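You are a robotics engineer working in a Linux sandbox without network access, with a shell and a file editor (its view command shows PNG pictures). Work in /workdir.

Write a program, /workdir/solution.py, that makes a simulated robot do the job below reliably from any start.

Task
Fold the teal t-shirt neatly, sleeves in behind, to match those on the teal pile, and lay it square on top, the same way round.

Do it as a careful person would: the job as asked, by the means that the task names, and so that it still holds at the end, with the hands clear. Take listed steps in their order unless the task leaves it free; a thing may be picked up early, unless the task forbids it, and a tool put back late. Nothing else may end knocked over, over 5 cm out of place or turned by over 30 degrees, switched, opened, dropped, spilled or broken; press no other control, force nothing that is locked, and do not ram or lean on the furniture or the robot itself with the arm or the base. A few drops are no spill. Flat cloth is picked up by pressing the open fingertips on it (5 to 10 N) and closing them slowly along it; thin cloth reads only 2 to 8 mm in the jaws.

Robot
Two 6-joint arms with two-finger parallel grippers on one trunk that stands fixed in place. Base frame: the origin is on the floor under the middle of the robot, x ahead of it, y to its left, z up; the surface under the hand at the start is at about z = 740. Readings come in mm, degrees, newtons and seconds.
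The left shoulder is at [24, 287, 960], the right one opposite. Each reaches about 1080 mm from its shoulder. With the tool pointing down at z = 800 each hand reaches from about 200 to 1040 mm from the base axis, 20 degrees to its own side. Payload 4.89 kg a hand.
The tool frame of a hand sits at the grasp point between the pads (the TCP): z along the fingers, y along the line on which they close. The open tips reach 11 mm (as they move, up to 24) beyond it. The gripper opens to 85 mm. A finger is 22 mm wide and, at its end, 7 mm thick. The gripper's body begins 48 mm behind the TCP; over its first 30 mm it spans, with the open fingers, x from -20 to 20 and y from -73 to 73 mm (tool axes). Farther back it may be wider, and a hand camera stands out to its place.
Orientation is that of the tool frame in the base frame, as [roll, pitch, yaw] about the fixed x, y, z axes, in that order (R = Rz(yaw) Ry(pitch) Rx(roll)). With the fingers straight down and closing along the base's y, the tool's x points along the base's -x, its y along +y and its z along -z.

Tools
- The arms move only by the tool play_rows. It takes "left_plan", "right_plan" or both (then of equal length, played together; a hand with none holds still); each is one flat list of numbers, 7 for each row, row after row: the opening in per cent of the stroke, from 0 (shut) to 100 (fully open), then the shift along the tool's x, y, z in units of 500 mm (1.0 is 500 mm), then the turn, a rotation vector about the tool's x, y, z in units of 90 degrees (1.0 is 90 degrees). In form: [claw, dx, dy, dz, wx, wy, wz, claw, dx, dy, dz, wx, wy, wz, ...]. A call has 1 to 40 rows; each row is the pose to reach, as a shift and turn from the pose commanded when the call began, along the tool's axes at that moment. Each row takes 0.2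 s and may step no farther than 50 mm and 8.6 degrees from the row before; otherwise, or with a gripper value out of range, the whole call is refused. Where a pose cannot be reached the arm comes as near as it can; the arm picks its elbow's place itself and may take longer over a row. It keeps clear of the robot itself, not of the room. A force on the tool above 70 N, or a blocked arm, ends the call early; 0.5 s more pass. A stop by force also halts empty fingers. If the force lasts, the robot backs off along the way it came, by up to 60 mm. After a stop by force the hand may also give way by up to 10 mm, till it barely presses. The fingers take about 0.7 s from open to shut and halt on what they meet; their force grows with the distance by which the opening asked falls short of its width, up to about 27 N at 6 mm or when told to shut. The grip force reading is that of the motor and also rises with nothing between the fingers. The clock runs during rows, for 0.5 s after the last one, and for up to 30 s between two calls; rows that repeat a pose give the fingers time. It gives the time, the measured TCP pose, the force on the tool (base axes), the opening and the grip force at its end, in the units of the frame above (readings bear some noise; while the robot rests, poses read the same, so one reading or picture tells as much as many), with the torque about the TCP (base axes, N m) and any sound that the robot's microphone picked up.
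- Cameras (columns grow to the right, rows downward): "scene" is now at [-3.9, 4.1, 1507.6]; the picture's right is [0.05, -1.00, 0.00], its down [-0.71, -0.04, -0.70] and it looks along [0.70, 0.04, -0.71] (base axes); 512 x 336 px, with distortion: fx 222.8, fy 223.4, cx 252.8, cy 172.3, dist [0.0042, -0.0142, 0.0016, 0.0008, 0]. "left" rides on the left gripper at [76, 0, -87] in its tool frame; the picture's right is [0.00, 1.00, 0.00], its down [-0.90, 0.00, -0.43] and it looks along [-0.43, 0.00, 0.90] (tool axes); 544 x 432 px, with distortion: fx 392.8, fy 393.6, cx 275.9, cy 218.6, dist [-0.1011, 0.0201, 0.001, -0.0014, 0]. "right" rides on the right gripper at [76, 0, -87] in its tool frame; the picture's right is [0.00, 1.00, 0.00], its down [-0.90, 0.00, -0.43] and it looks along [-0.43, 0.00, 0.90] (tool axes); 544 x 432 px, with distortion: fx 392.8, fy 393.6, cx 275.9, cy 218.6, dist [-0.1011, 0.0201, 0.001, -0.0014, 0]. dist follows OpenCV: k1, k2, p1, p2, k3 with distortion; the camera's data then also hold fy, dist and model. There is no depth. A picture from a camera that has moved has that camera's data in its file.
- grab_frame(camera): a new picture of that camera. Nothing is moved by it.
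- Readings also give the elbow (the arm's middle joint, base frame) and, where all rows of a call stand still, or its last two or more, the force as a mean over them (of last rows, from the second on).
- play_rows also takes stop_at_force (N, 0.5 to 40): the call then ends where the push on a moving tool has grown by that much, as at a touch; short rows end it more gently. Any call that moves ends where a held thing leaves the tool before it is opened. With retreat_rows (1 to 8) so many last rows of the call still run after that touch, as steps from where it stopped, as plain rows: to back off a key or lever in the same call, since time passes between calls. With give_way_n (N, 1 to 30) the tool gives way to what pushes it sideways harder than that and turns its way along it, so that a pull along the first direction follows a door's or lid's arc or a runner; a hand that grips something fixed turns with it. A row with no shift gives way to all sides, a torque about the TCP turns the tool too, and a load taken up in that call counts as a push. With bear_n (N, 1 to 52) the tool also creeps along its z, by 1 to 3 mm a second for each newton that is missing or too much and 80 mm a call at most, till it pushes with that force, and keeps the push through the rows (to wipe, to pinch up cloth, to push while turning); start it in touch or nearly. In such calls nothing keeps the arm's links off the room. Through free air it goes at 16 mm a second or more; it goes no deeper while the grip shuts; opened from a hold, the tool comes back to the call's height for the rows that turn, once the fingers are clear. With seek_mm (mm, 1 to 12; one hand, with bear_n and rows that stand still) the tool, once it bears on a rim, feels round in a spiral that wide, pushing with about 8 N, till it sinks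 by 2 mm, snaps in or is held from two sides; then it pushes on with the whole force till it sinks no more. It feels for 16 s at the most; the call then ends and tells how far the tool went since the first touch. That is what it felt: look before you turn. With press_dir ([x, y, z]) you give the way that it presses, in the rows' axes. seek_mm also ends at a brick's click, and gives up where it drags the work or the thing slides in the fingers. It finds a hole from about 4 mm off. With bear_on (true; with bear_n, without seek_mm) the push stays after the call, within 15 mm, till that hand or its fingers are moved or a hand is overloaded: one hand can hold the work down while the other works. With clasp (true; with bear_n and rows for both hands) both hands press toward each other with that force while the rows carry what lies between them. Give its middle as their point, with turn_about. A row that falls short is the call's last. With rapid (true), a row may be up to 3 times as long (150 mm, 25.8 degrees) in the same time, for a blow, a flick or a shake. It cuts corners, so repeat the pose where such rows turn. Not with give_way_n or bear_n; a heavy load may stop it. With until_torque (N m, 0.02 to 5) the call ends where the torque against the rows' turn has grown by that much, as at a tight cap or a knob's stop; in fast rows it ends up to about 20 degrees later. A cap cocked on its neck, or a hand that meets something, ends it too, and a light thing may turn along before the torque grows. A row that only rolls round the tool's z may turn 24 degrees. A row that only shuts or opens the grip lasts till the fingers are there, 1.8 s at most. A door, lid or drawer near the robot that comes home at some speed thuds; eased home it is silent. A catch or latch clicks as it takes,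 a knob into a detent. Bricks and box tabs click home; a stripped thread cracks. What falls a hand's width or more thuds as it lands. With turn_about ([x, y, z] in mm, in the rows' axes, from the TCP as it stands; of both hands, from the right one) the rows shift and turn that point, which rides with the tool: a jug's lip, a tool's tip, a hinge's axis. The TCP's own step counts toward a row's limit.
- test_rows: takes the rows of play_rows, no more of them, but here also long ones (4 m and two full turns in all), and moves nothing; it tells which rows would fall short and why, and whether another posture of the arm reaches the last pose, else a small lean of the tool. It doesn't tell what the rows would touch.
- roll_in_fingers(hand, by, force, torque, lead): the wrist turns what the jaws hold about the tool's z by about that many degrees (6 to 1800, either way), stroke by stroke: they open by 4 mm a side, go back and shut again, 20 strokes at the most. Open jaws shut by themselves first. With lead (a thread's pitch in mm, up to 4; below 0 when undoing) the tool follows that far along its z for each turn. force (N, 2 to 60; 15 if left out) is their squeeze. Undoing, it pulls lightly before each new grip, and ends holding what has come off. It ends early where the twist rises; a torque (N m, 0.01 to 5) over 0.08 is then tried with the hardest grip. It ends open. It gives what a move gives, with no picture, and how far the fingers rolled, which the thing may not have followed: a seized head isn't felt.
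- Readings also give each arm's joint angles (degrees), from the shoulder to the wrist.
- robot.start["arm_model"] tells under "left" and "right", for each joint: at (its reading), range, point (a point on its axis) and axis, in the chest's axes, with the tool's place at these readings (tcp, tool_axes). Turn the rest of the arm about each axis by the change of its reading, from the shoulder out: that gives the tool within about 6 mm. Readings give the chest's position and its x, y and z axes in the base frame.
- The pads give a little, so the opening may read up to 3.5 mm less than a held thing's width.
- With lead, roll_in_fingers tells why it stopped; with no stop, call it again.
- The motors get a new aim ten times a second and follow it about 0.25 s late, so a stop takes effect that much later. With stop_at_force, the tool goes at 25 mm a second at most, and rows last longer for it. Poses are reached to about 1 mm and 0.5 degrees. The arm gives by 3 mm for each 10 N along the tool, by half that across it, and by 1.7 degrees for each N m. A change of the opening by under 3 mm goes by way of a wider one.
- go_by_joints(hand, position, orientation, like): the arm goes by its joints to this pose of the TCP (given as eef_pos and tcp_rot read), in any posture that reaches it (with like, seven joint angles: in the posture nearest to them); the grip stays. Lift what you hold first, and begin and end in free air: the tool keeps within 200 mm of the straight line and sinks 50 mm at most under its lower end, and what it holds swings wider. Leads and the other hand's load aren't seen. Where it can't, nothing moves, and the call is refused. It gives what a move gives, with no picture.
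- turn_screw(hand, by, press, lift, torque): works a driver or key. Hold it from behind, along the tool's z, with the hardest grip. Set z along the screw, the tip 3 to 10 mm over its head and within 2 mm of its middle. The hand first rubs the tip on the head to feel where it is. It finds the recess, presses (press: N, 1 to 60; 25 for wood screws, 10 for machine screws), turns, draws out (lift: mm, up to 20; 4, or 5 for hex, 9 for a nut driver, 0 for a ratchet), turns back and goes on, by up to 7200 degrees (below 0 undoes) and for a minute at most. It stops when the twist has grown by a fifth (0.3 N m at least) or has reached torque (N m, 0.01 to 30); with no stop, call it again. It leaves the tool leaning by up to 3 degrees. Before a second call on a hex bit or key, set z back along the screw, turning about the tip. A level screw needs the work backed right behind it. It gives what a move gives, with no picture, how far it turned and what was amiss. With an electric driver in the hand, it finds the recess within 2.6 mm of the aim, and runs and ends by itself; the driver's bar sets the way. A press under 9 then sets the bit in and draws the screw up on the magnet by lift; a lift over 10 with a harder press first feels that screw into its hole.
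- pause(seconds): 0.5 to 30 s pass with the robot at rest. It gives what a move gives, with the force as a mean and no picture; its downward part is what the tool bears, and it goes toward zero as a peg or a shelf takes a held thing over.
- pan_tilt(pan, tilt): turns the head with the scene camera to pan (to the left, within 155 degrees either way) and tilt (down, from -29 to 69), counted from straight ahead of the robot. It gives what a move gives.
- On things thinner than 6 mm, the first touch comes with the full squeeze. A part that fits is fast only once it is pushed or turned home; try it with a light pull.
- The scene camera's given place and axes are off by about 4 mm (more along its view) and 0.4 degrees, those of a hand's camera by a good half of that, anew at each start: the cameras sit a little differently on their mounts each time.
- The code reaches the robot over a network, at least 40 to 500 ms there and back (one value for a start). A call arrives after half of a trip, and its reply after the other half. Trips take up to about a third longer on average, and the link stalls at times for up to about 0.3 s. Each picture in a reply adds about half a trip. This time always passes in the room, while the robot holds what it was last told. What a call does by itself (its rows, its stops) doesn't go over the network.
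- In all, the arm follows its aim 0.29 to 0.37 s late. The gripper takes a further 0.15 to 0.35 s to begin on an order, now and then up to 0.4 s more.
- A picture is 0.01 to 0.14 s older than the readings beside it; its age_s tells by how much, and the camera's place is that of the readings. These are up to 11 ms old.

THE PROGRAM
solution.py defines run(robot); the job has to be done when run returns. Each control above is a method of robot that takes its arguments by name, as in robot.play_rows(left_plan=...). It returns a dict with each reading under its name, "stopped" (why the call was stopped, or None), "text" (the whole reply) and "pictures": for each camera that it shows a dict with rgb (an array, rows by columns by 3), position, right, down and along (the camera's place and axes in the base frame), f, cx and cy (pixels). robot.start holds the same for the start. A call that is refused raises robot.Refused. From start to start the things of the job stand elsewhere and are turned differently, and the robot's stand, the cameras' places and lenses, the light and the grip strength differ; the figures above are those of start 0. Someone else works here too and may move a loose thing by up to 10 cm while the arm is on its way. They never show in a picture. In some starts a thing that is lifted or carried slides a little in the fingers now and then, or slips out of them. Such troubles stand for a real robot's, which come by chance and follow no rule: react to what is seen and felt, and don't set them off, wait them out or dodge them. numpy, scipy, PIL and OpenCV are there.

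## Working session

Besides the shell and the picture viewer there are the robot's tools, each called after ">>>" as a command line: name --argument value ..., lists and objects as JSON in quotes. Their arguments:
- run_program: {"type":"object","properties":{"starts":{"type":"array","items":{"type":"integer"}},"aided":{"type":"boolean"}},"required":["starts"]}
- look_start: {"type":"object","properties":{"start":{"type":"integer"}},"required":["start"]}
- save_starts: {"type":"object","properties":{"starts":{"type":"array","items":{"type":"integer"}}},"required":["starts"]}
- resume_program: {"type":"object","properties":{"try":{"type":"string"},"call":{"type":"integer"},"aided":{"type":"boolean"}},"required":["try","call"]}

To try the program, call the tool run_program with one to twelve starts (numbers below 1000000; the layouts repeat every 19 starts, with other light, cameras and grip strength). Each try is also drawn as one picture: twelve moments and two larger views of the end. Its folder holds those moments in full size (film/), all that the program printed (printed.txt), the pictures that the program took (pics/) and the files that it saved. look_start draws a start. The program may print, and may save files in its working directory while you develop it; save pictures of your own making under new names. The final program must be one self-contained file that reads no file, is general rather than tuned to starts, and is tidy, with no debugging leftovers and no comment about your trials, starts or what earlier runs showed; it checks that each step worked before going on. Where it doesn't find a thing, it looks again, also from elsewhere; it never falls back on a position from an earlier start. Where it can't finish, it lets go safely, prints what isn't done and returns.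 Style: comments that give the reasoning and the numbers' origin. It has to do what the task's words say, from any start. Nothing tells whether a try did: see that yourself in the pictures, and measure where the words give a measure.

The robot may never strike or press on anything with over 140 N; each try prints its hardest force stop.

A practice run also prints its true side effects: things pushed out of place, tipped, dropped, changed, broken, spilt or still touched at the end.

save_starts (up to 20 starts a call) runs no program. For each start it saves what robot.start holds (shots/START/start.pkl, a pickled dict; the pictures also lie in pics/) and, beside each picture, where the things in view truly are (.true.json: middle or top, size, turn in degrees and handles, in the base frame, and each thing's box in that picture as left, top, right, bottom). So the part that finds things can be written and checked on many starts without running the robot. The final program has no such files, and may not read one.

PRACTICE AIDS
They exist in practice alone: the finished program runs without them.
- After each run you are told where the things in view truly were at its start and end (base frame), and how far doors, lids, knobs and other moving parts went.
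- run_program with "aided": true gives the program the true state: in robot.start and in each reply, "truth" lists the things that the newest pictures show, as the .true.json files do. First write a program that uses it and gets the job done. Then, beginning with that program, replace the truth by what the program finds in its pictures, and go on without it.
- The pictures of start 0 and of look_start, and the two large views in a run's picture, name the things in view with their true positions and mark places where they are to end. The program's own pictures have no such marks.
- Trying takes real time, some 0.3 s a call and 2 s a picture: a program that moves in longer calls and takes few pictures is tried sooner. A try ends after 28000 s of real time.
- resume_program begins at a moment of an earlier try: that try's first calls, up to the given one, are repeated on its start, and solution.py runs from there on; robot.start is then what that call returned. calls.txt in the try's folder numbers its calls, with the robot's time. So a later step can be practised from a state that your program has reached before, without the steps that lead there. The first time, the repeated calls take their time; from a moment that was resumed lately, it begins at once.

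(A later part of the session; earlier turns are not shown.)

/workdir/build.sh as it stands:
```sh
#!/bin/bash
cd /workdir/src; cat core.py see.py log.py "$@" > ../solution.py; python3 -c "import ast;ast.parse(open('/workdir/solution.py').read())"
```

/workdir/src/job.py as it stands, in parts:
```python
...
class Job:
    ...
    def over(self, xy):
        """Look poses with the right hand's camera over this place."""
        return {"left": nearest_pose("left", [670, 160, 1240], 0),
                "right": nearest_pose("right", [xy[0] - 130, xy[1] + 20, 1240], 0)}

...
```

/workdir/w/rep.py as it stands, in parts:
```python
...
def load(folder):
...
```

```bash
cd /workdir; sed -i 's/nearest_pose("left", \[670, 160, 1240\], 0)/nearest_pose("left", [670, 240, 1240], 0)/' src/job.py; ./build.sh job.py; python3 w/dry.py 0
```

```text
t 188
cpu 1.4
```

>>> run_program --starts '[24,25,26,27,28,29,30,31,32,33,34,35]' --aided true

```text
start 24: the program ran to its end; ended at 208 s after 80 calls; force stops 0; side effects: tee pile was pushed out of place; picture: runs/009_start24/film.png
truly, at the start (base frame, mm): teal t-shirt middle [837.0, -22.0, 761.0], its own corners (two of the hem, then the upper outer ends) [[675.0, -111.0, 742.0], [697.0, -167.0, 742.0], [916.0, -54.0, 786.0], [767.0, -50.0, 767.0]], the middle of its top edge [890.0, 144.0, 767.0], 24% lying open; folded teal t-shirt middle [799.0, -488.0, 769.0], turned -90.0 degrees; folded teal t-shirt middle [817.0, -496.0, 749.0], turned -92.0 degrees
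truly, at the end (base frame, mm): teal t-shirt middle [784.0, -479.0, 793.0], its own corners (two of the hem, then the upper outer ends) [[955.0, -432.0, 791.0], [910.0, -495.0, 781.0], [814.0, -425.0, 780.0], [831.0, -536.0, 799.0]], the middle of its top edge [958.0, -487.0, 782.0], 27% lying open
t 208

start 25: the program ran to its end; ended at 224 s after 80 calls; force stops 0; side effects: tee pile was pushed out of place; picture: runs/009_start25/film.png
truly, at the start (base frame, mm): teal t-shirt middle [831.0, -27.0, 761.0], its own corners (two of the hem, then the upper outer ends) [[738.0, -186.0, 742.0], [785.0, -223.0, 742.0], [915.0, -13.0, 786.0], [785.0, -87.0, 767.0]], the middle of its top edge [791.0, 143.0, 767.0], 24% lying open; folded teal t-shirt middle [819.0, -488.0, 769.0], turned -89.0 degrees; folded teal t-shirt middle [837.0, -496.0, 749.0], turned -92.0 degrees
truly, at the end (base frame, mm): teal t-shirt middle [801.0, -395.0, 780.0], its own corners (two of the hem, then the upper outer ends) [[930.0, -372.0, 781.0], [852.0, -377.0, 788.0], [862.0, -329.0, 780.0], [877.0, -322.0, 795.0]], the middle of its top edge [971.0, -392.0, 765.0], 23% lying open
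t 224

start 26: the program ran to its end; ended at 22 s after 9 calls; force stops 0; side effects: shop tee is still touched; picture: runs/009_start26/film.png
truly, at the start (base frame, mm): teal t-shirt middle [792.0, -7.0, 761.0], its own corners (two of the hem, then the upper outer ends) [[641.0, -113.0, 742.0], [669.0, -167.0, 742.0], [875.0, -30.0, 786.0], [726.0, -43.0, 767.0]], the middle of its top edge [826.0, 164.0, 767.0], 24% lying open; folded teal t-shirt middle [824.0, -484.0, 769.0], turned -88.0 degrees; folded teal t-shirt middle [842.0, -489.0, 749.0], turned -90.0 degrees
truly, at the end (base frame, mm): teal t-shirt middle [793.0, -5.0, 760.0], its own corners (two of the hem, then the upper outer ends) [[641.0, -113.0, 742.0], [673.0, -171.0, 742.0], [875.0, -28.0, 787.0], [720.0, -34.0, 768.0]], the middle of its top edge [837.0, 171.0, 772.0], 22% lying open; folded teal t-shirt middle [824.0, -484.0, 769.0], turned -88.0 degrees; folded teal t-shirt middle [842.0, -489.0, 749.0], turned -90.0 degrees
EXC Refused: the controller broke the call off; the robot may have moved

start 27: the program ran to its end; ended at 224 s after 81 calls; force stops 0; side effects: tee pile was pushed out of place; picture: runs/009_start27/film.png
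truly, at the start (base frame, mm): teal t-shirt middle [774.0, -16.0, 761.0], its own corners (two of the hem, then the upper outer ends) [[646.0, -148.0, 742.0], [683.0, -196.0, 742.0], [859.0, -23.0, 786.0], [715.0, -63.0, 767.0]], the middle of its top edge [776.0, 159.0, 767.0], 24% lying open
truly, at the end (base frame, mm): teal t-shirt middle [746.0, -326.0, 782.0], its own corners (two of the hem, then the upper outer ends) [[581.0, -283.0, 597.0], [749.0, -168.0, 781.0], [870.0, -237.0, 780.0], [851.0, -414.0, 775.0]], the middle of its top edge [977.0, -362.0, 771.0], 28% lying open
t 223

start 28: the program ran to its end; ended at 20 s after 9 calls; force stops 0; side effects: shop tee is still touched; picture: runs/009_start28/film.png
truly, at the start (base frame, mm): teal t-shirt middle [776.0, -53.0, 761.0], its own corners (two of the hem, then the upper outer ends) [[658.0, -195.0, 742.0], [698.0, -240.0, 742.0], [861.0, -54.0, 786.0], [721.0, -105.0, 767.0]], the middle of its top edge [765.0, 120.0, 767.0], 24% lying open; folded teal t-shirt middle [841.0, -479.0, 769.0], turned -89.0 degrees
truly, at the end (base frame, mm): teal t-shirt middle [777.0, -51.0, 760.0], its own corners (two of the hem, then the upper outer ends) [[658.0, -195.0, 742.0], [702.0, -241.0, 742.0], [861.0, -52.0, 787.0], [713.0, -98.0, 768.0]], the middle of its top edge [774.0, 129.0, 775.0], 23% lying open; folded teal t-shirt middle [841.0, -479.0, 769.0], turned -89.0 degrees; folded teal t-shirt middle [859.0, -487.0, 749.0], turned -92.0 degrees
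EXC Refused: the controller broke the call off; the robot may have moved

start 29: the program ran to its end; ended at 231 s after 82 calls; force stops 0; side effects: tee pile was pushed out of place; picture: runs/009_start29/film.png
truly, at the start (base frame, mm): teal t-shirt middle [813.0, -34.0, 761.0], its own corners (two of the hem, then the upper outer ends) [[747.0, -206.0, 742.0], [800.0, -235.0, 742.0], [894.0, -7.0, 786.0], [778.0, -100.0, 767.0]], the middle of its top edge [746.0, 127.0, 767.0], 24% lying open; folded teal t-shirt middle [836.0, -480.0, 769.0], turned -87.0 degrees; folded teal t-shirt middle [852.0, -484.0, 749.0], turned -90.0 degrees
truly, at the end (base frame, mm): teal t-shirt middle [813.0, -408.0, 778.0], its own corners (two of the hem, then the upper outer ends) [[963.0, -355.0, 781.0], [923.0, -426.0, 762.0], [851.0, -342.0, 780.0], [866.0, -464.0, 765.0]], the middle of its top edge [974.0, -432.0, 751.0], 20% lying open
t 230

start 30: the program ran to its end; ended at 255 s after 84 calls; force stops 0; side effects: tee pile was pushed out of place; picture: runs/009_start30/film.png
truly, at the start (base frame, mm): teal t-shirt middle [785.0, -76.0, 761.0], its own corners (two of the hem, then the upper outer ends) [[677.0, -226.0, 742.0], [721.0, -268.0, 742.0], [870.0, -71.0, 786.0], [734.0, -132.0, 767.0]], the middle of its top edge [761.0, 97.0, 767.0], 24% lying open; folded teal t-shirt middle [870.0, -526.0, 769.0], turned -91.0 degrees
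truly, at the end (base frame, mm): teal t-shirt middle [854.0, -525.0, 796.0], its own corners (two of the hem, then the upper outer ends) [[999.0, -424.0, 782.0], [1013.0, -549.0, 781.0], [926.0, -500.0, 780.0], [913.0, -418.0, 794.0]], the middle of its top edge [1011.0, -506.0, 789.0], 25% lying open
t 253

start 31: the program ran to its end; ended at 232 s after 83 calls; force stops 0; side effects: tee pile was pushed out of place; picture: runs/009_start31/film.png
truly, at the start (base frame, mm): teal t-shirt middle [859.0, -134.0, 761.0], its own corners (two of the hem, then the upper outer ends) [[750.0, -283.0, 742.0], [793.0, -325.0, 742.0], [945.0, -130.0, 786.0], [808.0, -189.0, 767.0]], the middle of its top edge [838.0, 39.0, 767.0], 24% lying open
truly, at the end (base frame, mm): teal t-shirt middle [825.0, -448.0, 773.0], its own corners (two of the hem, then the upper outer ends) [[945.0, -314.0, 781.0], [948.0, -392.0, 779.0], [867.0, -343.0, 780.0], [852.0, -481.0, 778.0]], the middle of its top edge [983.0, -394.0, 751.0], 20% lying open
t 232

start 32: the program ran to its end; ended at 21 s after 9 calls; force stops 0; side effects: shop tee is still touched; picture: runs/009_start32/film.png
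truly, at the start (base frame, mm): teal t-shirt middle [859.0, -30.0, 761.0], its own corners (two of the hem, then the upper outer ends) [[743.0, -174.0, 742.0], [784.0, -218.0, 742.0], [945.0, -30.0, 786.0], [805.0, -83.0, 767.0]], the middle of its top edge [846.0, 143.0, 767.0], 24% lying open; folded teal t-shirt middle [889.0, -475.0, 769.0], turned -89.0 degrees; folded teal t-shirt middle [907.0, -481.0, 749.0], turned -91.0 degrees
truly, at the end (base frame, mm): teal t-shirt middle [859.0, -29.0, 761.0], its own corners (two of the hem, then the upper outer ends) [[743.0, -174.0, 742.0], [789.0, -219.0, 742.0], [944.0, -28.0, 787.0], [800.0, -78.0, 768.0]], the middle of its top edge [850.0, 145.0, 771.0], 23% lying open; folded teal t-shirt middle [889.0, -475.0, 769.0], turned -89.0 degrees; folded teal t-shirt middle [907.0, -481.0, 749.0], turned -91.0 degrees
EXC Refused: the controller broke the call off; the robot may have moved

start 33: the program ran to its end; ended at 276 s after 102 calls; force stops 0; side effects: tee pile was pushed out of place; picture: runs/009_start33/film.png
truly, at the start (base frame, mm): teal t-shirt middle [802.0, -149.0, 761.0], its own corners (two of the hem, then the upper outer ends) [[719.0, -314.0, 742.0], [768.0, -348.0, 742.0], [886.0, -131.0, 786.0], [760.0, -212.0, 767.0]], the middle of its top edge [752.0, 18.0, 767.0], 24% lying open; folded teal t-shirt middle [831.0, -580.0, 769.0], turned -85.0 degrees; folded teal t-shirt middle [848.0, -582.0, 749.0], turned -88.0 degrees
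truly, at the end (base frame, mm): teal t-shirt middle [804.0, -370.0, 786.0], its own corners (two of the hem, then the upper outer ends) [[870.0, -379.0, 781.0], [896.0, -394.0, 795.0], [858.0, -304.0, 793.0], [853.0, -361.0, 780.0]], the middle of its top edge [986.0, -344.0, 769.0], 24% lying open
t 276

start 34: the program ran to its end; ended at 206 s after 73 calls; force stops 0; side effects: none; picture: runs/009_start34/film.png
truly, at the start (base frame, mm): teal t-shirt middle [806.0, -31.0, 761.0], its own corners (two of the hem, then the upper outer ends) [[724.0, -196.0, 742.0], [774.0, -230.0, 742.0], [890.0, -12.0, 786.0], [765.0, -94.0, 767.0]], the middle of its top edge [755.0, 135.0, 767.0], 24% lying open; folded teal t-shirt middle [864.0, -470.0, 769.0], turned -93.0 degrees; folded teal t-shirt middle [881.0, -482.0, 749.0], turned -95.0 degrees
truly, at the end (base frame, mm): teal t-shirt middle [766.0, 142.0, 747.0], its own corners (two of the hem, then the upper outer ends) [[619.0, 491.0, 755.0], [923.0, 455.0, 745.0], [1024.0, 16.0, 744.0], [778.0, -13.0, 749.0]], the middle of its top edge [708.0, -125.0, 746.0], 67% lying open
t 206

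start 35: the program ran to its end; ended at 92 s after 30 calls; force stops 0; side effects: shop tee is still touched; picture: runs/009_start35/film.png
truly, at the start (base frame, mm): teal t-shirt middle [767.0, -61.0, 761.0], its own corners (two of the hem, then the upper outer ends) [[673.0, -219.0, 742.0], [720.0, -257.0, 742.0], [852.0, -48.0, 786.0], [721.0, -121.0, 767.0]], the middle of its top edge [729.0, 109.0, 767.0], 24% lying open
truly, at the end (base frame, mm): teal t-shirt middle [715.0, 233.0, 746.0], its own corners (two of the hem, then the upper outer ends) [[614.0, -191.0, 748.0], [965.0, 69.0, 742.0], [802.0, 560.0, 742.0], [911.0, 257.0, 742.0]], the middle of its top edge [616.0, 440.0, 746.0], 54% lying open; folded teal t-shirt middle [795.0, -537.0, 769.0], turned -90.0 degrees; folded teal t-shirt middle [813.0, -545.0, 749.0], turned -92.0 degrees
EXC Refused: the controller broke the call off; the robot may have moved
```

```bash
cd /workdir; for k in 26 28 32 35; do grep -v true runs/009_start$k/log.txt | grep "^\[" | tail -3 | cut -c1-130; tail -2 runs/009_start$k/calls.txt | cut -c1-200; done; for k in 24 30 25; do echo == $k; sed -n '/hem line/,$p' runs/009_start$k/log.txt | cut -c1-260; done
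```

```text
[7 t=6 r=14] pinch {'left': array([ 846.1,  214.3,  760.2, -100.4,   -0. ,   -0. ]), 'right': array([ 764.4, -217.4,  760.2,   82.
[8 t=12 r=558] Traceback (most recent call last):
[8 t=12 r=558] end
7 7.2 s grab_frame
8 12.0 s play_rows
[7 t=6 r=15] pinch {'left': array([769.4, 176.5, 760.2, -85.8,   0. ,  -0. ]), 'right': array([ 806.6, -268.1,  760.2,  -80. ,   -
[8 t=11 r=562] Traceback (most recent call last):
[8 t=11 r=562] end
7 7.0 s grab_frame
8 11.4 s play_rows
[7 t=6 r=15] pinch {'left': array([850. , 201.5, 760.2, -85.2,   0. ,  -0. ]), 'right': array([ 889.2, -247.8,  760.2,  -80.5,   -
[8 t=11 r=560] Traceback (most recent call last):
[8 t=11 r=560] end
7 6.8 s grab_frame
8 11.2 s play_rows
[28 t=72 r=2144] pinch {'left': array([945.7,  69.8, 762.4,   1.1,  16. ,   0.3]), 'right': array([ 616.6, -182.1,  760.2, -105.2,
[29 t=77 r=2659] Traceback (most recent call last):
[29 t=77 r=2659] end
28 72.4 s grab_frame
29 77.2 s play_rows
== 24
[47 t=120 r=3024]   hem line [[212.0, -358.0], [226.0, -390.0]] 1.9825238610843805 [767.3 130.6]
[47 t=120 r=3024] pinch {'left': array([984.8, 129.8, 762.7,  -0.2,  20. ,  -0.1]), 'right': array([603.3, 131.3, 760.2,  -0.2,   0. ,  -0. ])}
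[49 t=129 r=3158]   shut [(array([993.1, 128.2, 749.2]), 3.6, 22.9), (array([599.5, 134.1, 748.9]), 6.3, 11.4)]
[50 t=130 r=3206]   again [('right', 4.9, 23.0)]
[51 t=135 r=3330]    true pile ([1367.0, -26.0, 1189.0], 42.0)
[52 t=135 r=3334]    true [[946.0, -18.0, 817.0], [520.0, 17.0, 860.0], [595.0, -85.0, 926.0], [982.0, -29.0, 935.0]] neck [730.0, -44.0, 817.0] open 0.11 top 1163.0 box [[529.0, 39.0, 856.0], [569.0, -94.0, 1070.0], [997.0, -100.0, 922.0], [985.0, -3.0, 946.0
[53 t=140 r=3485]   let go [(array([947.8, 286.3, 768.6]), 3.0, 22.9), (array([549. , 285.4, 767.9]), 4.7, 22.7)]
[56 t=147 r=3592] pile (array([ 797., -489.]), 0.0)
[56 t=147 r=3592]    true [[919.0, -20.0, 749.0], [596.0, 52.0, 651.0], [550.0, 147.0, 542.0], [982.0, 120.0, 741.0]] neck [705.0, -19.0, 742.0] open 0.42 top 772.0 box [[967.0, 295.0, 753.0], [552.0, 322.0, 705.0], [578.0, -9.0, 737.0], [932.0, -22.0, 747.0]]
[57 t=151 r=3598]    true pile ([799.0, -488.0, 769.0], -90.0)
[58 t=156 r=3612]    true pile ([799.0, -260.0, 767.0], -90.0)
[58 t=156 r=3612]    true pile ([816.0, -268.0, 749.0], -92.0)
[58 t=156 r=3612]   dragged [ 796.1 -261.4  765.9] [ 0.4 -7.3 11.7]
[59 t=158 r=3615]    true pile ([799.0, -259.0, 769.0], -90.0)
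[59 t=158 r=3615]    true pile ([816.0, -267.0, 749.0], -92.0)
[61 t=161 r=3621] pile (array([ 797., -261.]), -0.0)
[61 t=161 r=3621]    true [[919.0, -20.0, 749.0], [596.0, 52.0, 651.0], [550.0, 147.0, 542.0], [982.0, 120.0, 741.0]] neck [705.0, -19.0, 742.0] open 0.42 top 772.0 box [[967.0, 295.0, 753.0], [552.0, 322.0, 705.0], [578.0, -9.0, 737.0], [932.0, -22.0, 747.0]]
[65 t=163 r=3627]    true [[919.0, -20.0, 749.0], [596.0, 52.0, 651.0], [550.0, 147.0, 542.0], [982.0, 120.0, 741.0]] neck [705.0, -19.0, 742.0] open 0.42 top 772.0 box [[967.0, 295.0, 753.0], [552.0, 322.0, 705.0], [578.0, -9.0, 737.0], [932.0, -22.0, 747.0]]
[65 t=163 r=3627] half {'frame': (array([720.2, 211.7]), -92), 'top': 239.0, 'fold': 105.96, 'rough': 2.97, 'width': 389.0}
[65 t=163 r=3627] pinch {'left': array([860.3, 294.6, 761.1, -92.1,  -0. ,  -0. ]), 'right': array([850.7,  31. , 761.9, -92.1,   0.1,   4. ])}
[67 t=172 r=3789]   shut [(array([859.5, 294.4, 748.6]), 6.7, 14.3), (array([848.8,  37.8, 749.1]), 7.4, 19.7)]
[69 t=178 r=3978]    true [[964.0, 30.0, 1197.0], [938.0, 21.0, 899.0], [844.0, -15.0, 797.0], [844.0, 59.0, 1080.0]] neck [958.0, -12.0, 1159.0] open 0.08 top 1293.0 box [[653.0, 73.0, 1178.0], [669.0, -20.0, 959.0], [974.0, -46.0, 1086.0], [967.0, 42.0, 1203
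[71 t=187 r=4203]   let go [(array([ 638.6, -136.8,  810.4]), 4.8, 22.8), (array([ 900.4, -136.5,  809.1]), 5.6, 15.3)]
[74 t=192 r=4255] pile (array([ 796.7, -254.4]), -0.4)
[74 t=192 r=4255]    true [[954.0, -207.0, 791.0], [909.0, -271.0, 781.0], [813.0, -200.0, 780.0], [829.0, -311.0, 799.0]] neck [957.0, -262.0, 783.0] open 0.26 top 854.0 box [[959.0, -124.0, 788.0], [631.0, -124.0, 812.0], [652.0, -372.0, 789.0], [941.0, -396
[76 t=203 r=4425]    true pile ([827.0, -434.0, 749.0], -91.0)
[76 t=203 r=4425]    true pile ([802.0, -480.0, 769.0], -90.0)
[76 t=203 r=4425]   pushed [ 799.2 -338.2  754.5] [-1.4 12.3 22.4]
[79 t=208 r=4441] pile (array([ 799.8, -479.4]), -1.9)
[79 t=208 r=4441]    true [[955.0, -432.0, 791.0], [910.0, -495.0, 781.0], [814.0, -425.0, 780.0], [831.0, -536.0, 799.0]] neck [958.0, -487.0, 782.0] open 0.27 top 854.0 box [[960.0, -349.0, 788.0], [632.0, -348.0, 811.0], [653.0, -597.0, 789.0], [943.0, -621
[80 t=208 r=4443] end
== 30
[50 t=144 r=3469]   hem line [[215.0, -382.0], [227.0, -382.0]] -1.3219756595369827 [846.9  94.6]
[50 t=144 r=3469] pinch {'left': array([985.7,  92.2, 762.9,  -1. ,  24. ,  -0.4]), 'right': array([615.9,  98.6, 760.2,  -1. ,   0. ,  -0. ])}
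[52 t=155 r=3627]   shut [(array([993.4,  91.5, 751.1]), 6.5, 6.2), (array([615.1,  97.1, 747. ]), 6.4, 3.2)]
[53 t=158 r=3699]   again [('left', 3.5, 21.5), ('right', 3.0, 21.8)]
[54 t=162 r=3838]    true pile ([1367.0, -76.0, 1189.0], 42.0)
[55 t=162 r=3852]    true [[968.0, 18.0, 809.0], [551.0, 12.0, 848.0], [582.0, -72.0, 901.0], [942.0, -38.0, 923.0]] neck [834.0, -48.0, 823.0] open 0.13 top 1160.0 box [[556.0, 20.0, 865.0], [536.0, -60.0, 901.0], [1032.0, -74.0, 923.0], [1043.0, -53.0, 934.0
[56 t=168 r=4009]   let go [(array([947.3, 285.3, 769.6]), 3.5, 20.3), (array([562.6, 281.6, 767.6]), 3.0, 21.9)]
[59 t=176 r=4066] pile (array([ 872.2, -531.8]), -1.6)
[59 t=176 r=4066]    true [[955.0, 23.0, 741.0], [575.0, 23.0, 707.0], [557.0, 49.0, 745.0], [939.0, 69.0, 752.0]] neck [822.0, -26.0, 748.0] open 0.43 top 781.0 box [[981.0, 289.0, 751.0], [555.0, 291.0, 743.0], [569.0, 13.0, 742.0], [1041.0, 72.0, 752.0]]
[60 t=182 r=4072]    true pile ([870.0, -526.0, 769.0], -91.0)
[61 t=188 r=4087]    true pile ([796.0, -259.0, 767.0], -91.0)
[61 t=188 r=4087]    true pile ([813.0, -268.0, 749.0], -93.0)
[61 t=188 r=4087]   dragged [ 795.5 -261.1  765.9] [ 1.5 -6.8 11.7]
[62 t=190 r=4091]    true pile ([796.0, -258.0, 769.0], -91.0)
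[64 t=194 r=4095] pile (array([ 798.1, -263.6]), -0.9)
[64 t=194 r=4095]    true [[955.0, 23.0, 741.0], [575.0, 23.0, 707.0], [557.0, 49.0, 745.0], [939.0, 69.0, 752.0]] neck [822.0, -26.0, 748.0] open 0.43 top 781.0 box [[981.0, 289.0, 751.0], [555.0, 291.0, 743.0], [569.0, 13.0, 742.0], [1041.0, 72.0, 752.0]]
[68 t=197 r=4104]    true [[955.0, 23.0, 741.0], [575.0, 23.0, 707.0], [557.0, 49.0, 745.0], [939.0, 69.0, 752.0]] neck [822.0, -26.0, 748.0] open 0.43 top 781.0 box [[981.0, 289.0, 751.0], [555.0, 291.0, 743.0], [569.0, 13.0, 742.0], [1041.0, 72.0, 752.0]]
[68 t=197 r=4104] half {'frame': (array([795. , 195.6]), -90), 'top': 230.0, 'fold': 103.61, 'rough': 2.61, 'width': 415.0}
[68 t=197 r=4104] pinch {'left': array([931.8, 277.9, 761.1, -89.9,   0. ,  -0. ]), 'right': array([932.4,   8.5, 760.9, -89.9,  -0.1,  56. ])}
[70 t=209 r=4263]   shut [(array([931. , 276. , 748.4]), 3.7, 21.7), (array([933.1,  28.8, 754.3]), 7.2, 8.8)]
[71 t=212 r=4345]   again [('right', 6.8, 14.0)]
[73 t=219 r=4545]    true [[937.0, 37.0, 1260.0], [953.0, -7.0, 874.0], [867.0, -20.0, 815.0], [868.0, 44.0, 1237.0]] neck [936.0, -8.0, 1188.0] open 0.1 top 1287.0 box [[931.0, 51.0, 1265.0], [665.0, 71.0, 1236.0], [639.0, 30.0, 1263.0], [934.0, -40.0, 1040.0
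[75 t=228 r=4759]   let go [(array([ 652.3, -132.1,  808.5]), 3.3, 21.6), (array([ 907.2, -141. ,  808.9]), 5.4, 21.7)]
[78 t=235 r=4824] pile (array([ 797.9, -261. ]), -2.4)
[78 t=235 r=4824]    true [[933.0, -150.0, 783.0], [949.0, -275.0, 781.0], [862.0, -227.0, 780.0], [848.0, -146.0, 794.0]] neck [947.0, -232.0, 789.0] open 0.25 top 830.0 box [[934.0, -113.0, 784.0], [630.0, -140.0, 794.0], [637.0, -351.0, 798.0], [943.0, -405
[80 t=248 r=4961]    true pile ([872.0, -468.0, 749.0], -91.0)
[80 t=248 r=4961]    true pile ([858.0, -525.0, 769.0], -91.0)
[80 t=248 r=4961]   pushed [ 830.2 -381.8  755.4] [-2.4 11.9 18.6]
[83 t=253 r=4978] pile (array([ 857.2, -534.4]), -6.0)
[83 t=253 r=4978]    true [[999.0, -424.0, 782.0], [1013.0, -549.0, 781.0], [926.0, -500.0, 780.0], [913.0, -418.0, 794.0]] neck [1011.0, -506.0, 789.0] open 0.25 top 830.0 box [[1006.0, -393.0, 792.0], [695.0, -410.0, 795.0], [699.0, -621.0, 797.0], [1005.0, 
[84 t=253 r=4980] end
== 25
[46 t=122 r=3234]   hem line [[206.0, -420.0], [226.0, -376.0]] -6.0 [828.3 124.6]
[46 t=122 r=3234] pinch {'left': array([985.1, 138.8, 762.7,   5.2,  19.9,   1.8]), 'right': array([601.2, 104.1, 760.2,   5.2,   0. ,   0. ])}
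[48 t=137 r=3564]   shut [(array([990.2, 138. , 751.6]), 6.9, 6.9), (array([602.8, 107.2, 746.6]), 3.6, 25.6)]
[49 t=139 r=3638]   again [('left', 5.0, 32.2)]
[50 t=144 r=3756]    true pile ([1367.0, -26.0, 1189.0], 42.0)
[51 t=144 r=3760]    true [[1006.0, -27.0, 834.0], [565.0, -2.0, 832.0], [510.0, -31.0, 919.0], [937.0, -40.0, 908.0]] neck [771.0, -77.0, 830.0] open 0.11 top 1158.0 box [[510.0, -27.0, 928.0], [482.0, -69.0, 922.0], [1016.0, -60.0, 915.0], [1012.0, -26.0, 88
[52 t=149 r=3883]   let go [(array([948.4, 286.8, 769.7]), 4.1, 31.9), (array([552.6, 284.6, 767.1]), 3.6, 24.8)]
[55 t=156 r=3960] pile (array([ 820.8, -489.8]), 0.6)
[55 t=156 r=3960]    true [[1003.0, 2.0, 743.0], [579.0, 12.0, 692.0], [565.0, 110.0, 592.0], [933.0, 63.0, 750.0]] neck [761.0, -22.0, 755.0] open 0.43 top 777.0 box [[965.0, 300.0, 756.0], [549.0, 308.0, 725.0], [570.0, 5.0, 716.0], [1003.0, 2.0, 743.0]]
[56 t=161 r=3966]    true pile ([819.0, -488.0, 769.0], -89.0)
[57 t=166 r=3979]    true pile ([794.0, -263.0, 767.0], -89.0)
[57 t=166 r=3979]    true pile ([812.0, -270.0, 749.0], -92.0)
[57 t=166 r=3979]   dragged [ 795.7 -260.7  765.9] [ 0.7 -6.7 11. ]
[58 t=167 r=3984]    true pile ([794.0, -262.0, 769.0], -89.0)
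[58 t=167 r=3984]    true pile ([812.0, -269.0, 749.0], -92.0)
[60 t=170 r=3989] pile (array([ 795.5, -263.7]), 1.1)
[60 t=170 r=3989]    true [[1003.0, 2.0, 743.0], [579.0, 12.0, 692.0], [565.0, 110.0, 592.0], [933.0, 63.0, 750.0]] neck [761.0, -22.0, 755.0] open 0.43 top 777.0 box [[965.0, 300.0, 756.0], [549.0, 308.0, 725.0], [570.0, 5.0, 716.0], [1003.0, 2.0, 743.0]]
[64 t=172 r=3995]    true [[1003.0, 2.0, 743.0], [579.0, 12.0, 692.0], [565.0, 110.0, 592.0], [933.0, 63.0, 750.0]] neck [761.0, -22.0, 755.0] open 0.43 top 777.0 box [[965.0, 300.0, 756.0], [549.0, 308.0, 725.0], [570.0, 5.0, 716.0], [1003.0, 2.0, 743.0]]
[64 t=172 r=3995] half {'frame': (array([771.9, 201.7]), -91), 'top': 230.0, 'fold': 106.53, 'rough': 2.17, 'width': 404.0}
[64 t=172 r=3995] pinch {'left': array([911. , 287.4, 761.1, -91.4,  -0. ,  -0. ]), 'right': array([905. ,  35.6, 763.8, -91.4,   0.8,  32. ])}
[66 t=186 r=4232]   shut [(array([911.3, 290.8, 748.7]), 2.4, 31.8), (array([906. ,  49.7, 752.9]), 6.9, 6.6)]
[67 t=189 r=4298]   again [('right', 4.5, 31.6)]
[69 t=195 r=4462]    true [[911.0, 37.0, 1190.0], [855.0, 108.0, 927.0], [870.0, -2.0, 803.0], [882.0, 51.0, 1232.0]] neck [948.0, -31.0, 1165.0] open 0.11 top 1300.0 box [[894.0, 93.0, 1200.0], [637.0, 54.0, 1231.0], [665.0, -39.0, 949.0], [976.0, -44.0, 1096
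[71 t=203 r=4645]   let go [(array([ 638.3, -143.7,  809.4]), 2.4, 31.7), (array([ 886.6, -137.6,  809.9]), 4.3, 31.3)]
[74 t=209 r=4712] pile (array([ 813.4, -261.2]), 0.3)
[74 t=209 r=4712]    true [[920.0, -232.0, 781.0], [843.0, -249.0, 791.0], [850.0, -210.0, 780.0], [865.0, -194.0, 794.0]] neck [967.0, -264.0, 781.0] open 0.27 top 834.0 box [[929.0, -122.0, 812.0], [626.0, -142.0, 795.0], [624.0, -355.0, 794.0], [951.0, -379
[76 t=219 r=4901]   dragged [ 820.8 -493.5  738.8] [ 0.6 -0.1  1.1]
[79 t=224 r=4945] pile (array([ 795.9, -272.1]), 2.3)
[79 t=224 r=4945]    true [[930.0, -372.0, 781.0], [852.0, -377.0, 788.0], [862.0, -329.0, 780.0], [877.0, -322.0, 795.0]] neck [971.0, -392.0, 765.0] open 0.23 top 824.0 box [[942.0, -276.0, 783.0], [645.0, -310.0, 797.0], [643.0, -488.0, 750.0], [1001.0, -45
[80 t=224 r=4947] end
```

View /workdir/runs/009_start24/film.png

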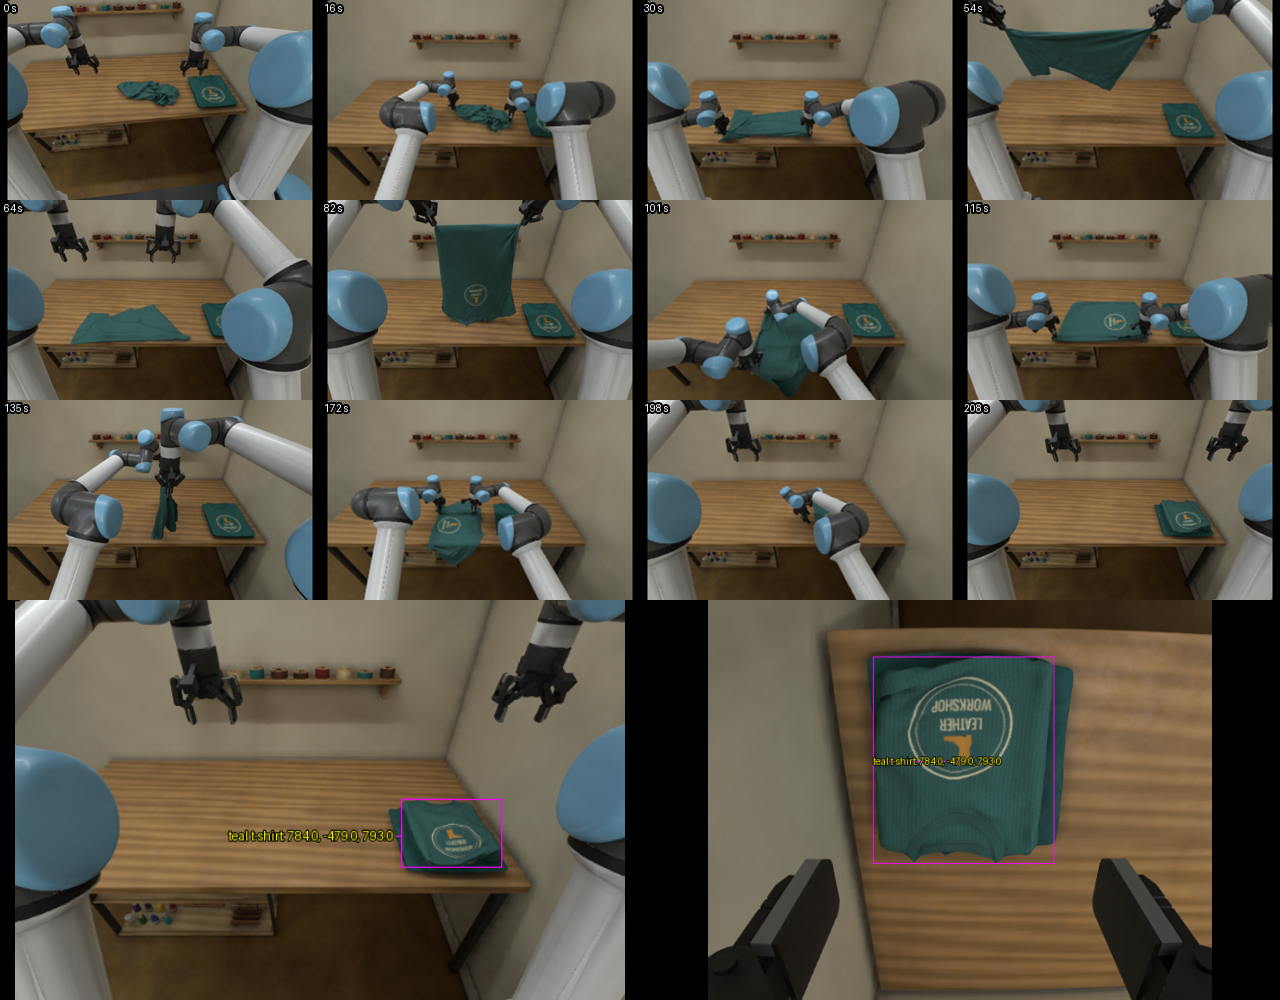

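```bash
cd /workdir; cat > w/sheet.py <<'EOF'
import sys,glob,cv2,numpy as np,re
run=sys.argv[1]; ks=[int(k) for k in sys.argv[2].split(',')]; pat=sys.argv[3] if len(sys.argv)>3 else '.'; H=int(sys.argv[4]) if len(sys.argv)>4 else 200
rows=[]
for k in ks:
    ims=[]
    for f in sorted(glob.glob(f'/workdir/runs/{run}_start{k}/v*.png')):
        n=f.split('/')[-1]
        if not re.search(pat,n): continue
        im=cv2.imread(f)
        if im.shape[:2]==(360,740):
            if 'stack' in n: im=im[125:315,420:590]
            elif re.search('pile|final',n): im=im[100:320,470:720]
            elif 'half' in n: im=im[100:340,250:450]
            elif 'flat' in n: im=im[90:330,190:520]
            else: im=im[50:330,130:560]
        elif im.shape[:2]==(336,512) and re.search('fold|laid',n): im=im[30:260,150:420]
        im=cv2.resize(im,None,fx=H/im.shape[0],fy=H/im.shape[0],interpolation=cv2.INTER_AREA if H<im.shape[0] else cv2.INTER_CUBIC)
        im=cv2.convertScaleAbs(im[:H],alpha=1.2)
        cv2.putText(im,f'{k} {n[1:-4]}',(2,12),0,.45,(255,255,255),1); ims.append(im)
    if ims: rows.append(np.hstack(ims))
per=int(sys.argv[5]) if len(sys.argv)>5 else 1
if per>1:
    W=max(r.shape[1] for r in rows); rows=[np.pad(r,((0,0),(0,W-r.shape[1]+4),(0,0))) for r in rows]
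    rows=[np.hstack(rows[i:i+per]) for i in range(0,len(rows),per)]
W=max(r.shape[1] for r in rows)
cv2.imwrite('/workdir/w/a.png',np.vstack([np.pad(r,((0,2),(0,W-r.shape[1]),(0,0))) for r in rows]))
EOF
python3 w/sheet.py 009 24,25,27,29,30,31,33 'flat|fold1|half|fold2|laid|stack' 205
```

```text
(no output)
```

View /workdir/w/a.png

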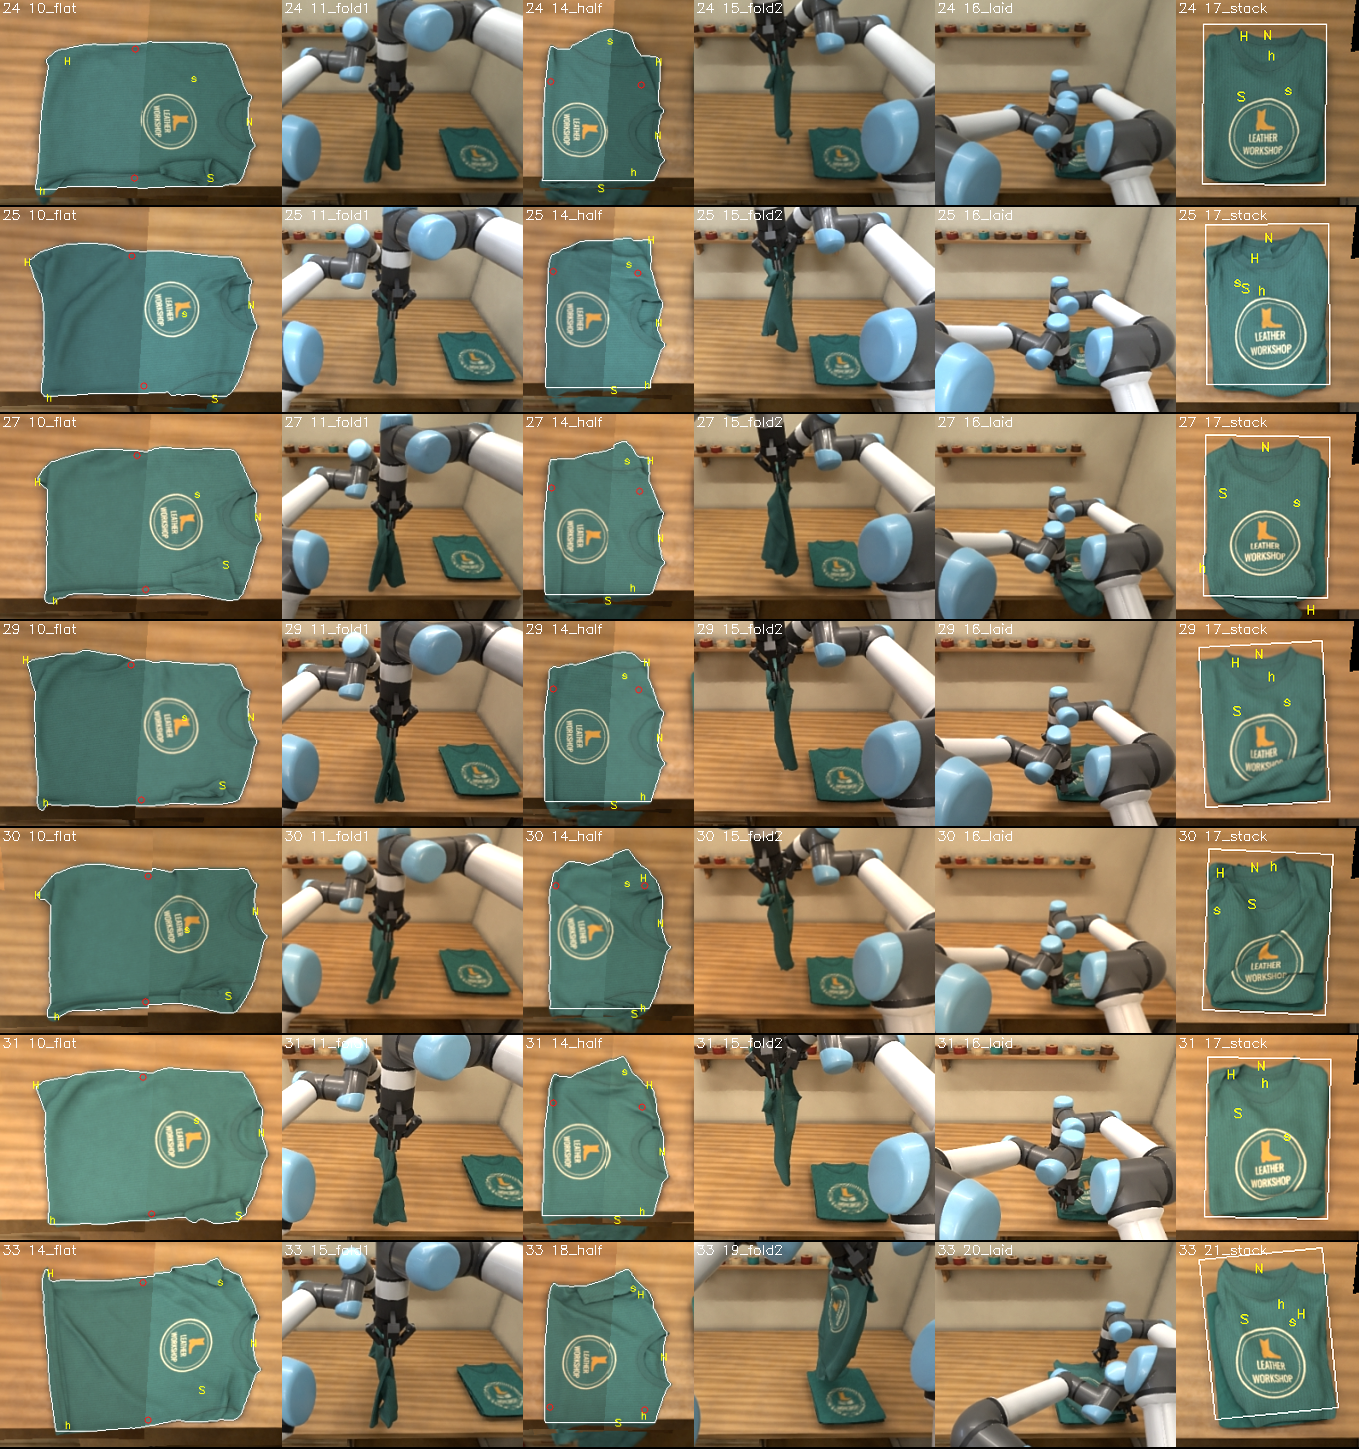

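```bash
cd /workdir; cat > w/raw.py <<'EOF'
import sys,glob,pickle,cv2,numpy as np
run=sys.argv[1]; tag=sys.argv[3]; per=int(sys.argv[4]) if len(sys.argv)>4 else 4; ims=[]
for k in sys.argv[2].split(','):
    for f in sorted(glob.glob(f'/workdir/runs/{run}_start{k}/d*_{tag}.pkl'))[-1:]:
        p,t=pickle.load(open(f,'rb')); im=p[0]['rgb'][::-1,::-1,::-1][60:,130:430]
        im=cv2.convertScaleAbs(im,alpha=1.35); cv2.putText(im,f"{k} top {t['top_z'] if t else ''}",(2,14),0,.5,(255,255,255),1); ims.append(im)
while len(ims)%per: ims.append(ims[0]*0)
cv2.imwrite('/workdir/w/a.png',np.vstack([np.hstack(ims[i:i+per]) for i in range(0,len(ims),per)]))
EOF
python3 w/raw.py 009 24,25,27,29,30,31,33 stack; for k in 24 25 27 29 30 31 33 34; do echo == $k; grep "taut\|hang\|shape {\|SETB\|half\|pushed\|dragged" runs/009_start$k/log.txt | sed 's/\[(array.*//; s/ r=[0-9]*//; s/array//g' | cut -c1-170 | tr '\n' ' '; echo; done
```

```text
== 24
[11 t=24] stopped: stopped in row 2 (right hand): the force on the tool changed by as much as was asked; the commanded pose now l [11 t=24]   taut 546  [12 t=24]   hang 320.0 588.0 0.0 [21 t=54] stopped: stopped in row 3 (right hand): the force on the tool changed by as much as was asked; the commanded pose now l [21 t=54]   taut 761  [22 t=54]   hang 364.0 620.0 0.0 [32 t=82] stopped: stopped in row 2 (left hand): the force on the tool changed by as much as was asked; the commanded pose now li [32 t=82]   taut 445  [33 t=82]   hang 644.0 440.0 0.39 [41 t=109] stopped: stopped in row 2 (left hand): the force on the tool changed by as much as was asked; the commanded pose now li [41 t=109]   taut 563  [42 t=109]   hang 572.0 600.0 0.0 [47 t=120] shape {'frame': (([770.4,  30.7]), 272), 'top': 235.92, 'hem': 379.0, 'left': 229.44, 'right': -183.87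, 'width': 413.31, 'rough': 6.07, 'taper': 0.08} [58 t=156]   dragged [ 796.1 -261.4  765.9] [ 0.4 -7.3 11.7] [65 t=163] half {'frame': (([720.2, 211.7]), -92), 'top': 239.0, 'fold': 105.96, 'rough': 2.97, 'width': 389.0} [76 t=203]   pushed [ 799.2 -338.2  754.5] [-1.4 12.3 22.4] 
== 25
[11 t=24] stopped: stopped in row 2 (left hand): the force on the tool changed by as much as was asked; the commanded pose now li [11 t=24]   taut 531  [12 t=24]   hang 328.0 564.0 0.0 [21 t=53] stopped: stopped in row 2 (left hand): the force on the tool changed by as much as was asked; the commanded pose now li [21 t=53]   taut 624  [22 t=53]   hang 396.0 540.0 0.0 [31 t=83] stopped: stopped in row 2 (right hand): the force on the tool changed by as much as was asked; the commanded pose now l [31 t=83]   taut 441  [32 t=83]   hang 644.0 428.0 0.32 [40 t=112] stopped: stopped in row 2 (right hand): the force on the tool changed by as much as was asked; the commanded pose now l [40 t=112]   taut 559  [41 t=112]   hang 616.0 612.0 0.0 [46 t=122] shape {'frame': (([826.8,  23.6]), 269), 'top': 236.76, 'hem': 378.0, 'left': 192.63, 'right': -251.54, 'width': 444.16, 'rough': 12.5, 'taper': -0.09} [57 t=166]   dragged [ 795.7 -260.7  765.9] [ 0.7 -6.7 11. ] [64 t=172] half {'frame': (([771.9, 201.7]), -91), 'top': 230.0, 'fold': 106.53, 'rough': 2.17, 'width': 404.0} [76 t=219]   dragged [ 820.8 -493.5  738.8] [ 0.6 -0.1  1.1] 
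== 27
[11 t=25] stopped: stopped in row 2 (left hand): the force on the tool changed by as much as was asked; the commanded pose now li [11 t=25]   taut 532  [12 t=25]   hang 340.0 560.0 0.0 [21 t=55] stopped: stopped in row 2 (left hand): the force on the tool changed by as much as was asked; the commanded pose now li [21 t=55]   taut 622  [22 t=55]   hang 388.0 572.0 0.01 [32 t=86] stopped: stopped in row 2 (left hand): the force on the tool changed by as much as was asked; the commanded pose now li [32 t=86]   taut 456  [33 t=86]   hang 644.0 440.0 0.6 [41 t=116] stopped: stopped in row 2 (left hand): the force on the tool changed by as much as was asked; the commanded pose now li [41 t=116]   taut 555  [42 t=116]   hang 604.0 560.0 0.0 [47 t=127] shape {'frame': (([810.3,  10.6]), 273), 'top': 236.59, 'hem': 382.0, 'left': 215.39, 'right': -201.29, 'width': 416.68, 'rough': 7.81, 'taper': 0.16} [58 t=167]   dragged [ 796.1 -260.5  765.8] [-0.1 -7.2 13.3] [65 t=175] half {'frame': (([742.6, 201.8]), -92), 'top': 230.0, 'fold': 112.93, 'rough': 4.54, 'width': 402.0} [77 t=218]   dragged [ 848.8 -493.4  731. ] [-0.3 -0.4  1.6] 
== 29
[12 t=23] stopped: stopped in row 2 (left hand): the force on the tool changed by as much as was asked; the commanded pose now li [12 t=23]   taut 519  [13 t=23]   hang 312.0 556.0 0.0 [23 t=60] stopped: stopped in row 3 (left hand): the force on the tool changed by as much as was asked; the commanded pose now li [23 t=60]   taut 762  [24 t=60]   hang 360.0 600.0 0.0 [33 t=87] stopped: stopped in row 2 (right hand): the force on the tool changed by as much as was asked; the commanded pose now l [33 t=87]   taut 455  [34 t=87]   hang 640.0 436.0 0.63 [43 t=121] stopped: stopped in row 2 (left hand): the force on the tool changed by as much as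 was asked; the commanded pose now li [43 t=121]   taut 566  [44 t=121]   hang 604.0 624.0 0.0 [49 t=132] shape {'frame': (([819.1,  25.3]), 269), 'top': 238.83, 'hem': 402.0, 'left': 202.28, 'right': -245.43, 'width': 447.71, 'rough': 10.69, 'taper': -0.03} [59 t=170]   dragged [ 796.6 -261.5  765.8] [ 0.4 -7.8 12.9] [66 t=176] half {'frame': (([763. , 203.3]), -90), 'top': 230.0, 'fold': 111.31, 'rough': 6.72, 'width': 396.0} [78 t=225]   dragged [ 833.  -483.5  744.2] [-0.4  0.4  2.8] 
== 30
[12 t=29] stopped: stopped in row 2 (left hand): the force on the tool changed by as much as was asked; the commanded pose now li [12 t=29]   taut 529  [13 t=29]   hang 316.0 548.0 0.01 [23 t=63] stopped: stopped in row 2 (left hand): the force on the tool changed by as much as was asked; the commanded pose now li [23 t=63]   taut 620  [24 t=63]   hang 392.0 548.0 0.0 [34 t=97] stopped: stopped in row 2 (left hand): the force on the tool changed by as much as was asked; the commanded pose now li [34 t=97]   taut 455  [35 t=97]   hang 644.0 432.0 0.84 [44 t=131] stopped: stopped in row 2 (left hand): the force on the tool changed by as much as was asked; the commanded pose now li [44 t=131]   taut 539  [45 t=131]   hang 608.0 548.0 0.01 [50 t=144] shape {'frame': (([842.8,  -5.3]), 268), 'top': 235.82, 'hem': 385.0, 'left': 173.01, 'right': -256.06, 'width': 429.07, 'rough': 10.91, 'taper': -0.17} [61 t=188]   dragged [ 795.5 -261.1  765.9] [ 1.5 -6.8 11.7] [68 t=197] half {'frame': (([795. , 195.6]), -90), 'top': 230.0, 'fold': 103.61, 'rough': 2.61, 'width': 415.0} [80 t=248]   pushed [ 830.2 -381.8  755.4] [-2.4 11.9 18.6] 
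== 31
[12 t=28] stopped: stopped in row 2 (left hand): the force on the tool changed by as much as was asked; the commanded pose now li [12 t=28]   taut 524  [13 t=28]   hang 328.0 572.0 0.0 [24 t=64] stopped: stopped in row 2 (right hand): the force on the tool changed by as much as was asked; the commanded pose now l [24 t=64]   taut 629  [25 t=64]   hang 392.0 544.0 0.0 [35 t=98] stopped: stopped in row 2 (left hand): the force on the tool changed by as much as was asked; the commanded pose now li [35 t=98]   taut 451  [36 t=98]   hang 644.0 436.0 0.48 [44 t=126] stopped: stopped in row 2 (right hand): the force on the tool changed by as much as was asked; the commanded pose now l [44 t=126]   taut 562  [45 t=126]   hang 624.0 612.0 0.0 [50 t=136] shape {'frame': (([819.4,  -7.9]), 276), 'top': 235.42, 'hem': 404.0, 'left': 222.88, 'right': -219.41, 'width': 442.29, 'rough': 6.52, 'taper': 0.11} [61 t=180]   dragged [ 794.4 -261.5  765.8] [ 0.1 -7.7 10.9] [68 t=186] half {'frame': (([759.7, 207.6]), -93), 'top': 243.0, 'fold': 106.69, 'rough': 2.67, 'width': 412.0} [79 t=227]   dragged [ 871.9 -585.1  730.4] [-1.   5.2 16.5] 
== 33
[11 t=22] stopped: stopped in row 2 (left hand): the force on the tool changed by as much as was asked; the commanded pose now li [11 t=22]   taut 538  [12 t=22]   hang 320.0 576.0 0.0 [22 t=53] stopped: stopped in row 4 (left hand): the force on the tool changed by as much as was asked; the commanded pose now li [22 t=53]   taut 761  [23 t=53]   hang 412.0 444.0 0.0 [33 t=81] stopped: stopped in row 2 (left hand): the force on the tool changed by as much as was asked; the commanded pose now li [33 t=81]   taut 771  [34 t=81]   hang 316.0 424.0 0.08 [44 t=111] stopped: stopped in row 3 (left hand): the force on the tool changed by as much as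 was asked; the commanded pose now li [44 t=111]   taut 813  [45 t=111]   hang 272.0 564.0 0.04 [55 t=140] stopped: stopped in row 2 (left hand): the force on the tool changed by as much as was asked; the commanded pose now li [55 t=140]   taut 474  [56 t=140]   hang 644.0 440.0 0.0 [64 t=167] stopped: stopped in row 2 (left hand): the force on the tool changed by as much as was asked; the commanded pose now li [64 t=167]   taut 567  [65 t=167]   hang 588.0 572.0 0.41 [70 t=178] shape {'frame': (([823.5, -18.6]), 272), 'top': 204.59, 'hem': 408.0, 'left': 205.22, 'right': -235.93, 'width': 441.16, 'rough': 4.33, 'taper': -0.06} [81 t=217]   dragged [ 795.3 -261.4  765.6] [ 1.  -7.5 11.9] [88 t=224] half {'frame': (([750.1, 183.3]), -91), 'top': 224.0, 'fold': 129.1, 'rough': 2.64, 'width': 404.0} [100 t=269]   dragged [ 832.9 -584.8  728.9] [-1.2  8.  13.3] [101 t=270] SETBACK a move was stopped: stopped in row 3 (right hand): the held thing left the tool; the commanded pose is now the measured one 
== 34
[13 t=29] stopped: stopped in row 2 (right hand): the force on the tool changed by as much as was asked; the commanded pose now l [13 t=29]   taut 529  [14 t=29]   hang 320.0 568.0 0.0 [25 t=66] stopped: stopped in row 2 (left hand): the force on the tool changed by as much as was asked; the commanded pose now li [25 t=66]   taut 641  [26 t=66]   hang 396.0 616.0 0.0 [36 t=101] stopped: stopped in row 2 (left hand): the force on the tool changed by as much as was asked; the commanded pose now li [36 t=101]   taut 429  [37 t=101]   hang 644.0 420.0 0.56 [45 t=127] stopped: stopped in row 2 (left hand): the force on the tool changed by as much as was asked; the commanded pose now li [45 t=127]   taut 521  [46 t=127]   hang 600.0 524.0 0.0 [51 t=138] shape {'frame': (([842.4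,  38.5]), 272), 'top': 214.43, 'hem': 384.0, 'left': 193.44, 'right': -235.49, 'width': 428.93, 'rough': 7.5, 'taper': 0.06} [56 t=163] stopped: stopped in row 2 (left hand): the force on the tool changed by as much as was asked; the commanded pose now li [56 t=163]   taut 729  [57 t=163]   hang 352.0 596.0 0.2 [67 t=196] stopped: stopped in row 2 (right hand): the force on the tool changed by as much as was asked; the commanded pose now l [67 t=196]   taut 632  [68 t=196]   hang 424.0 564.0 0.49 
```

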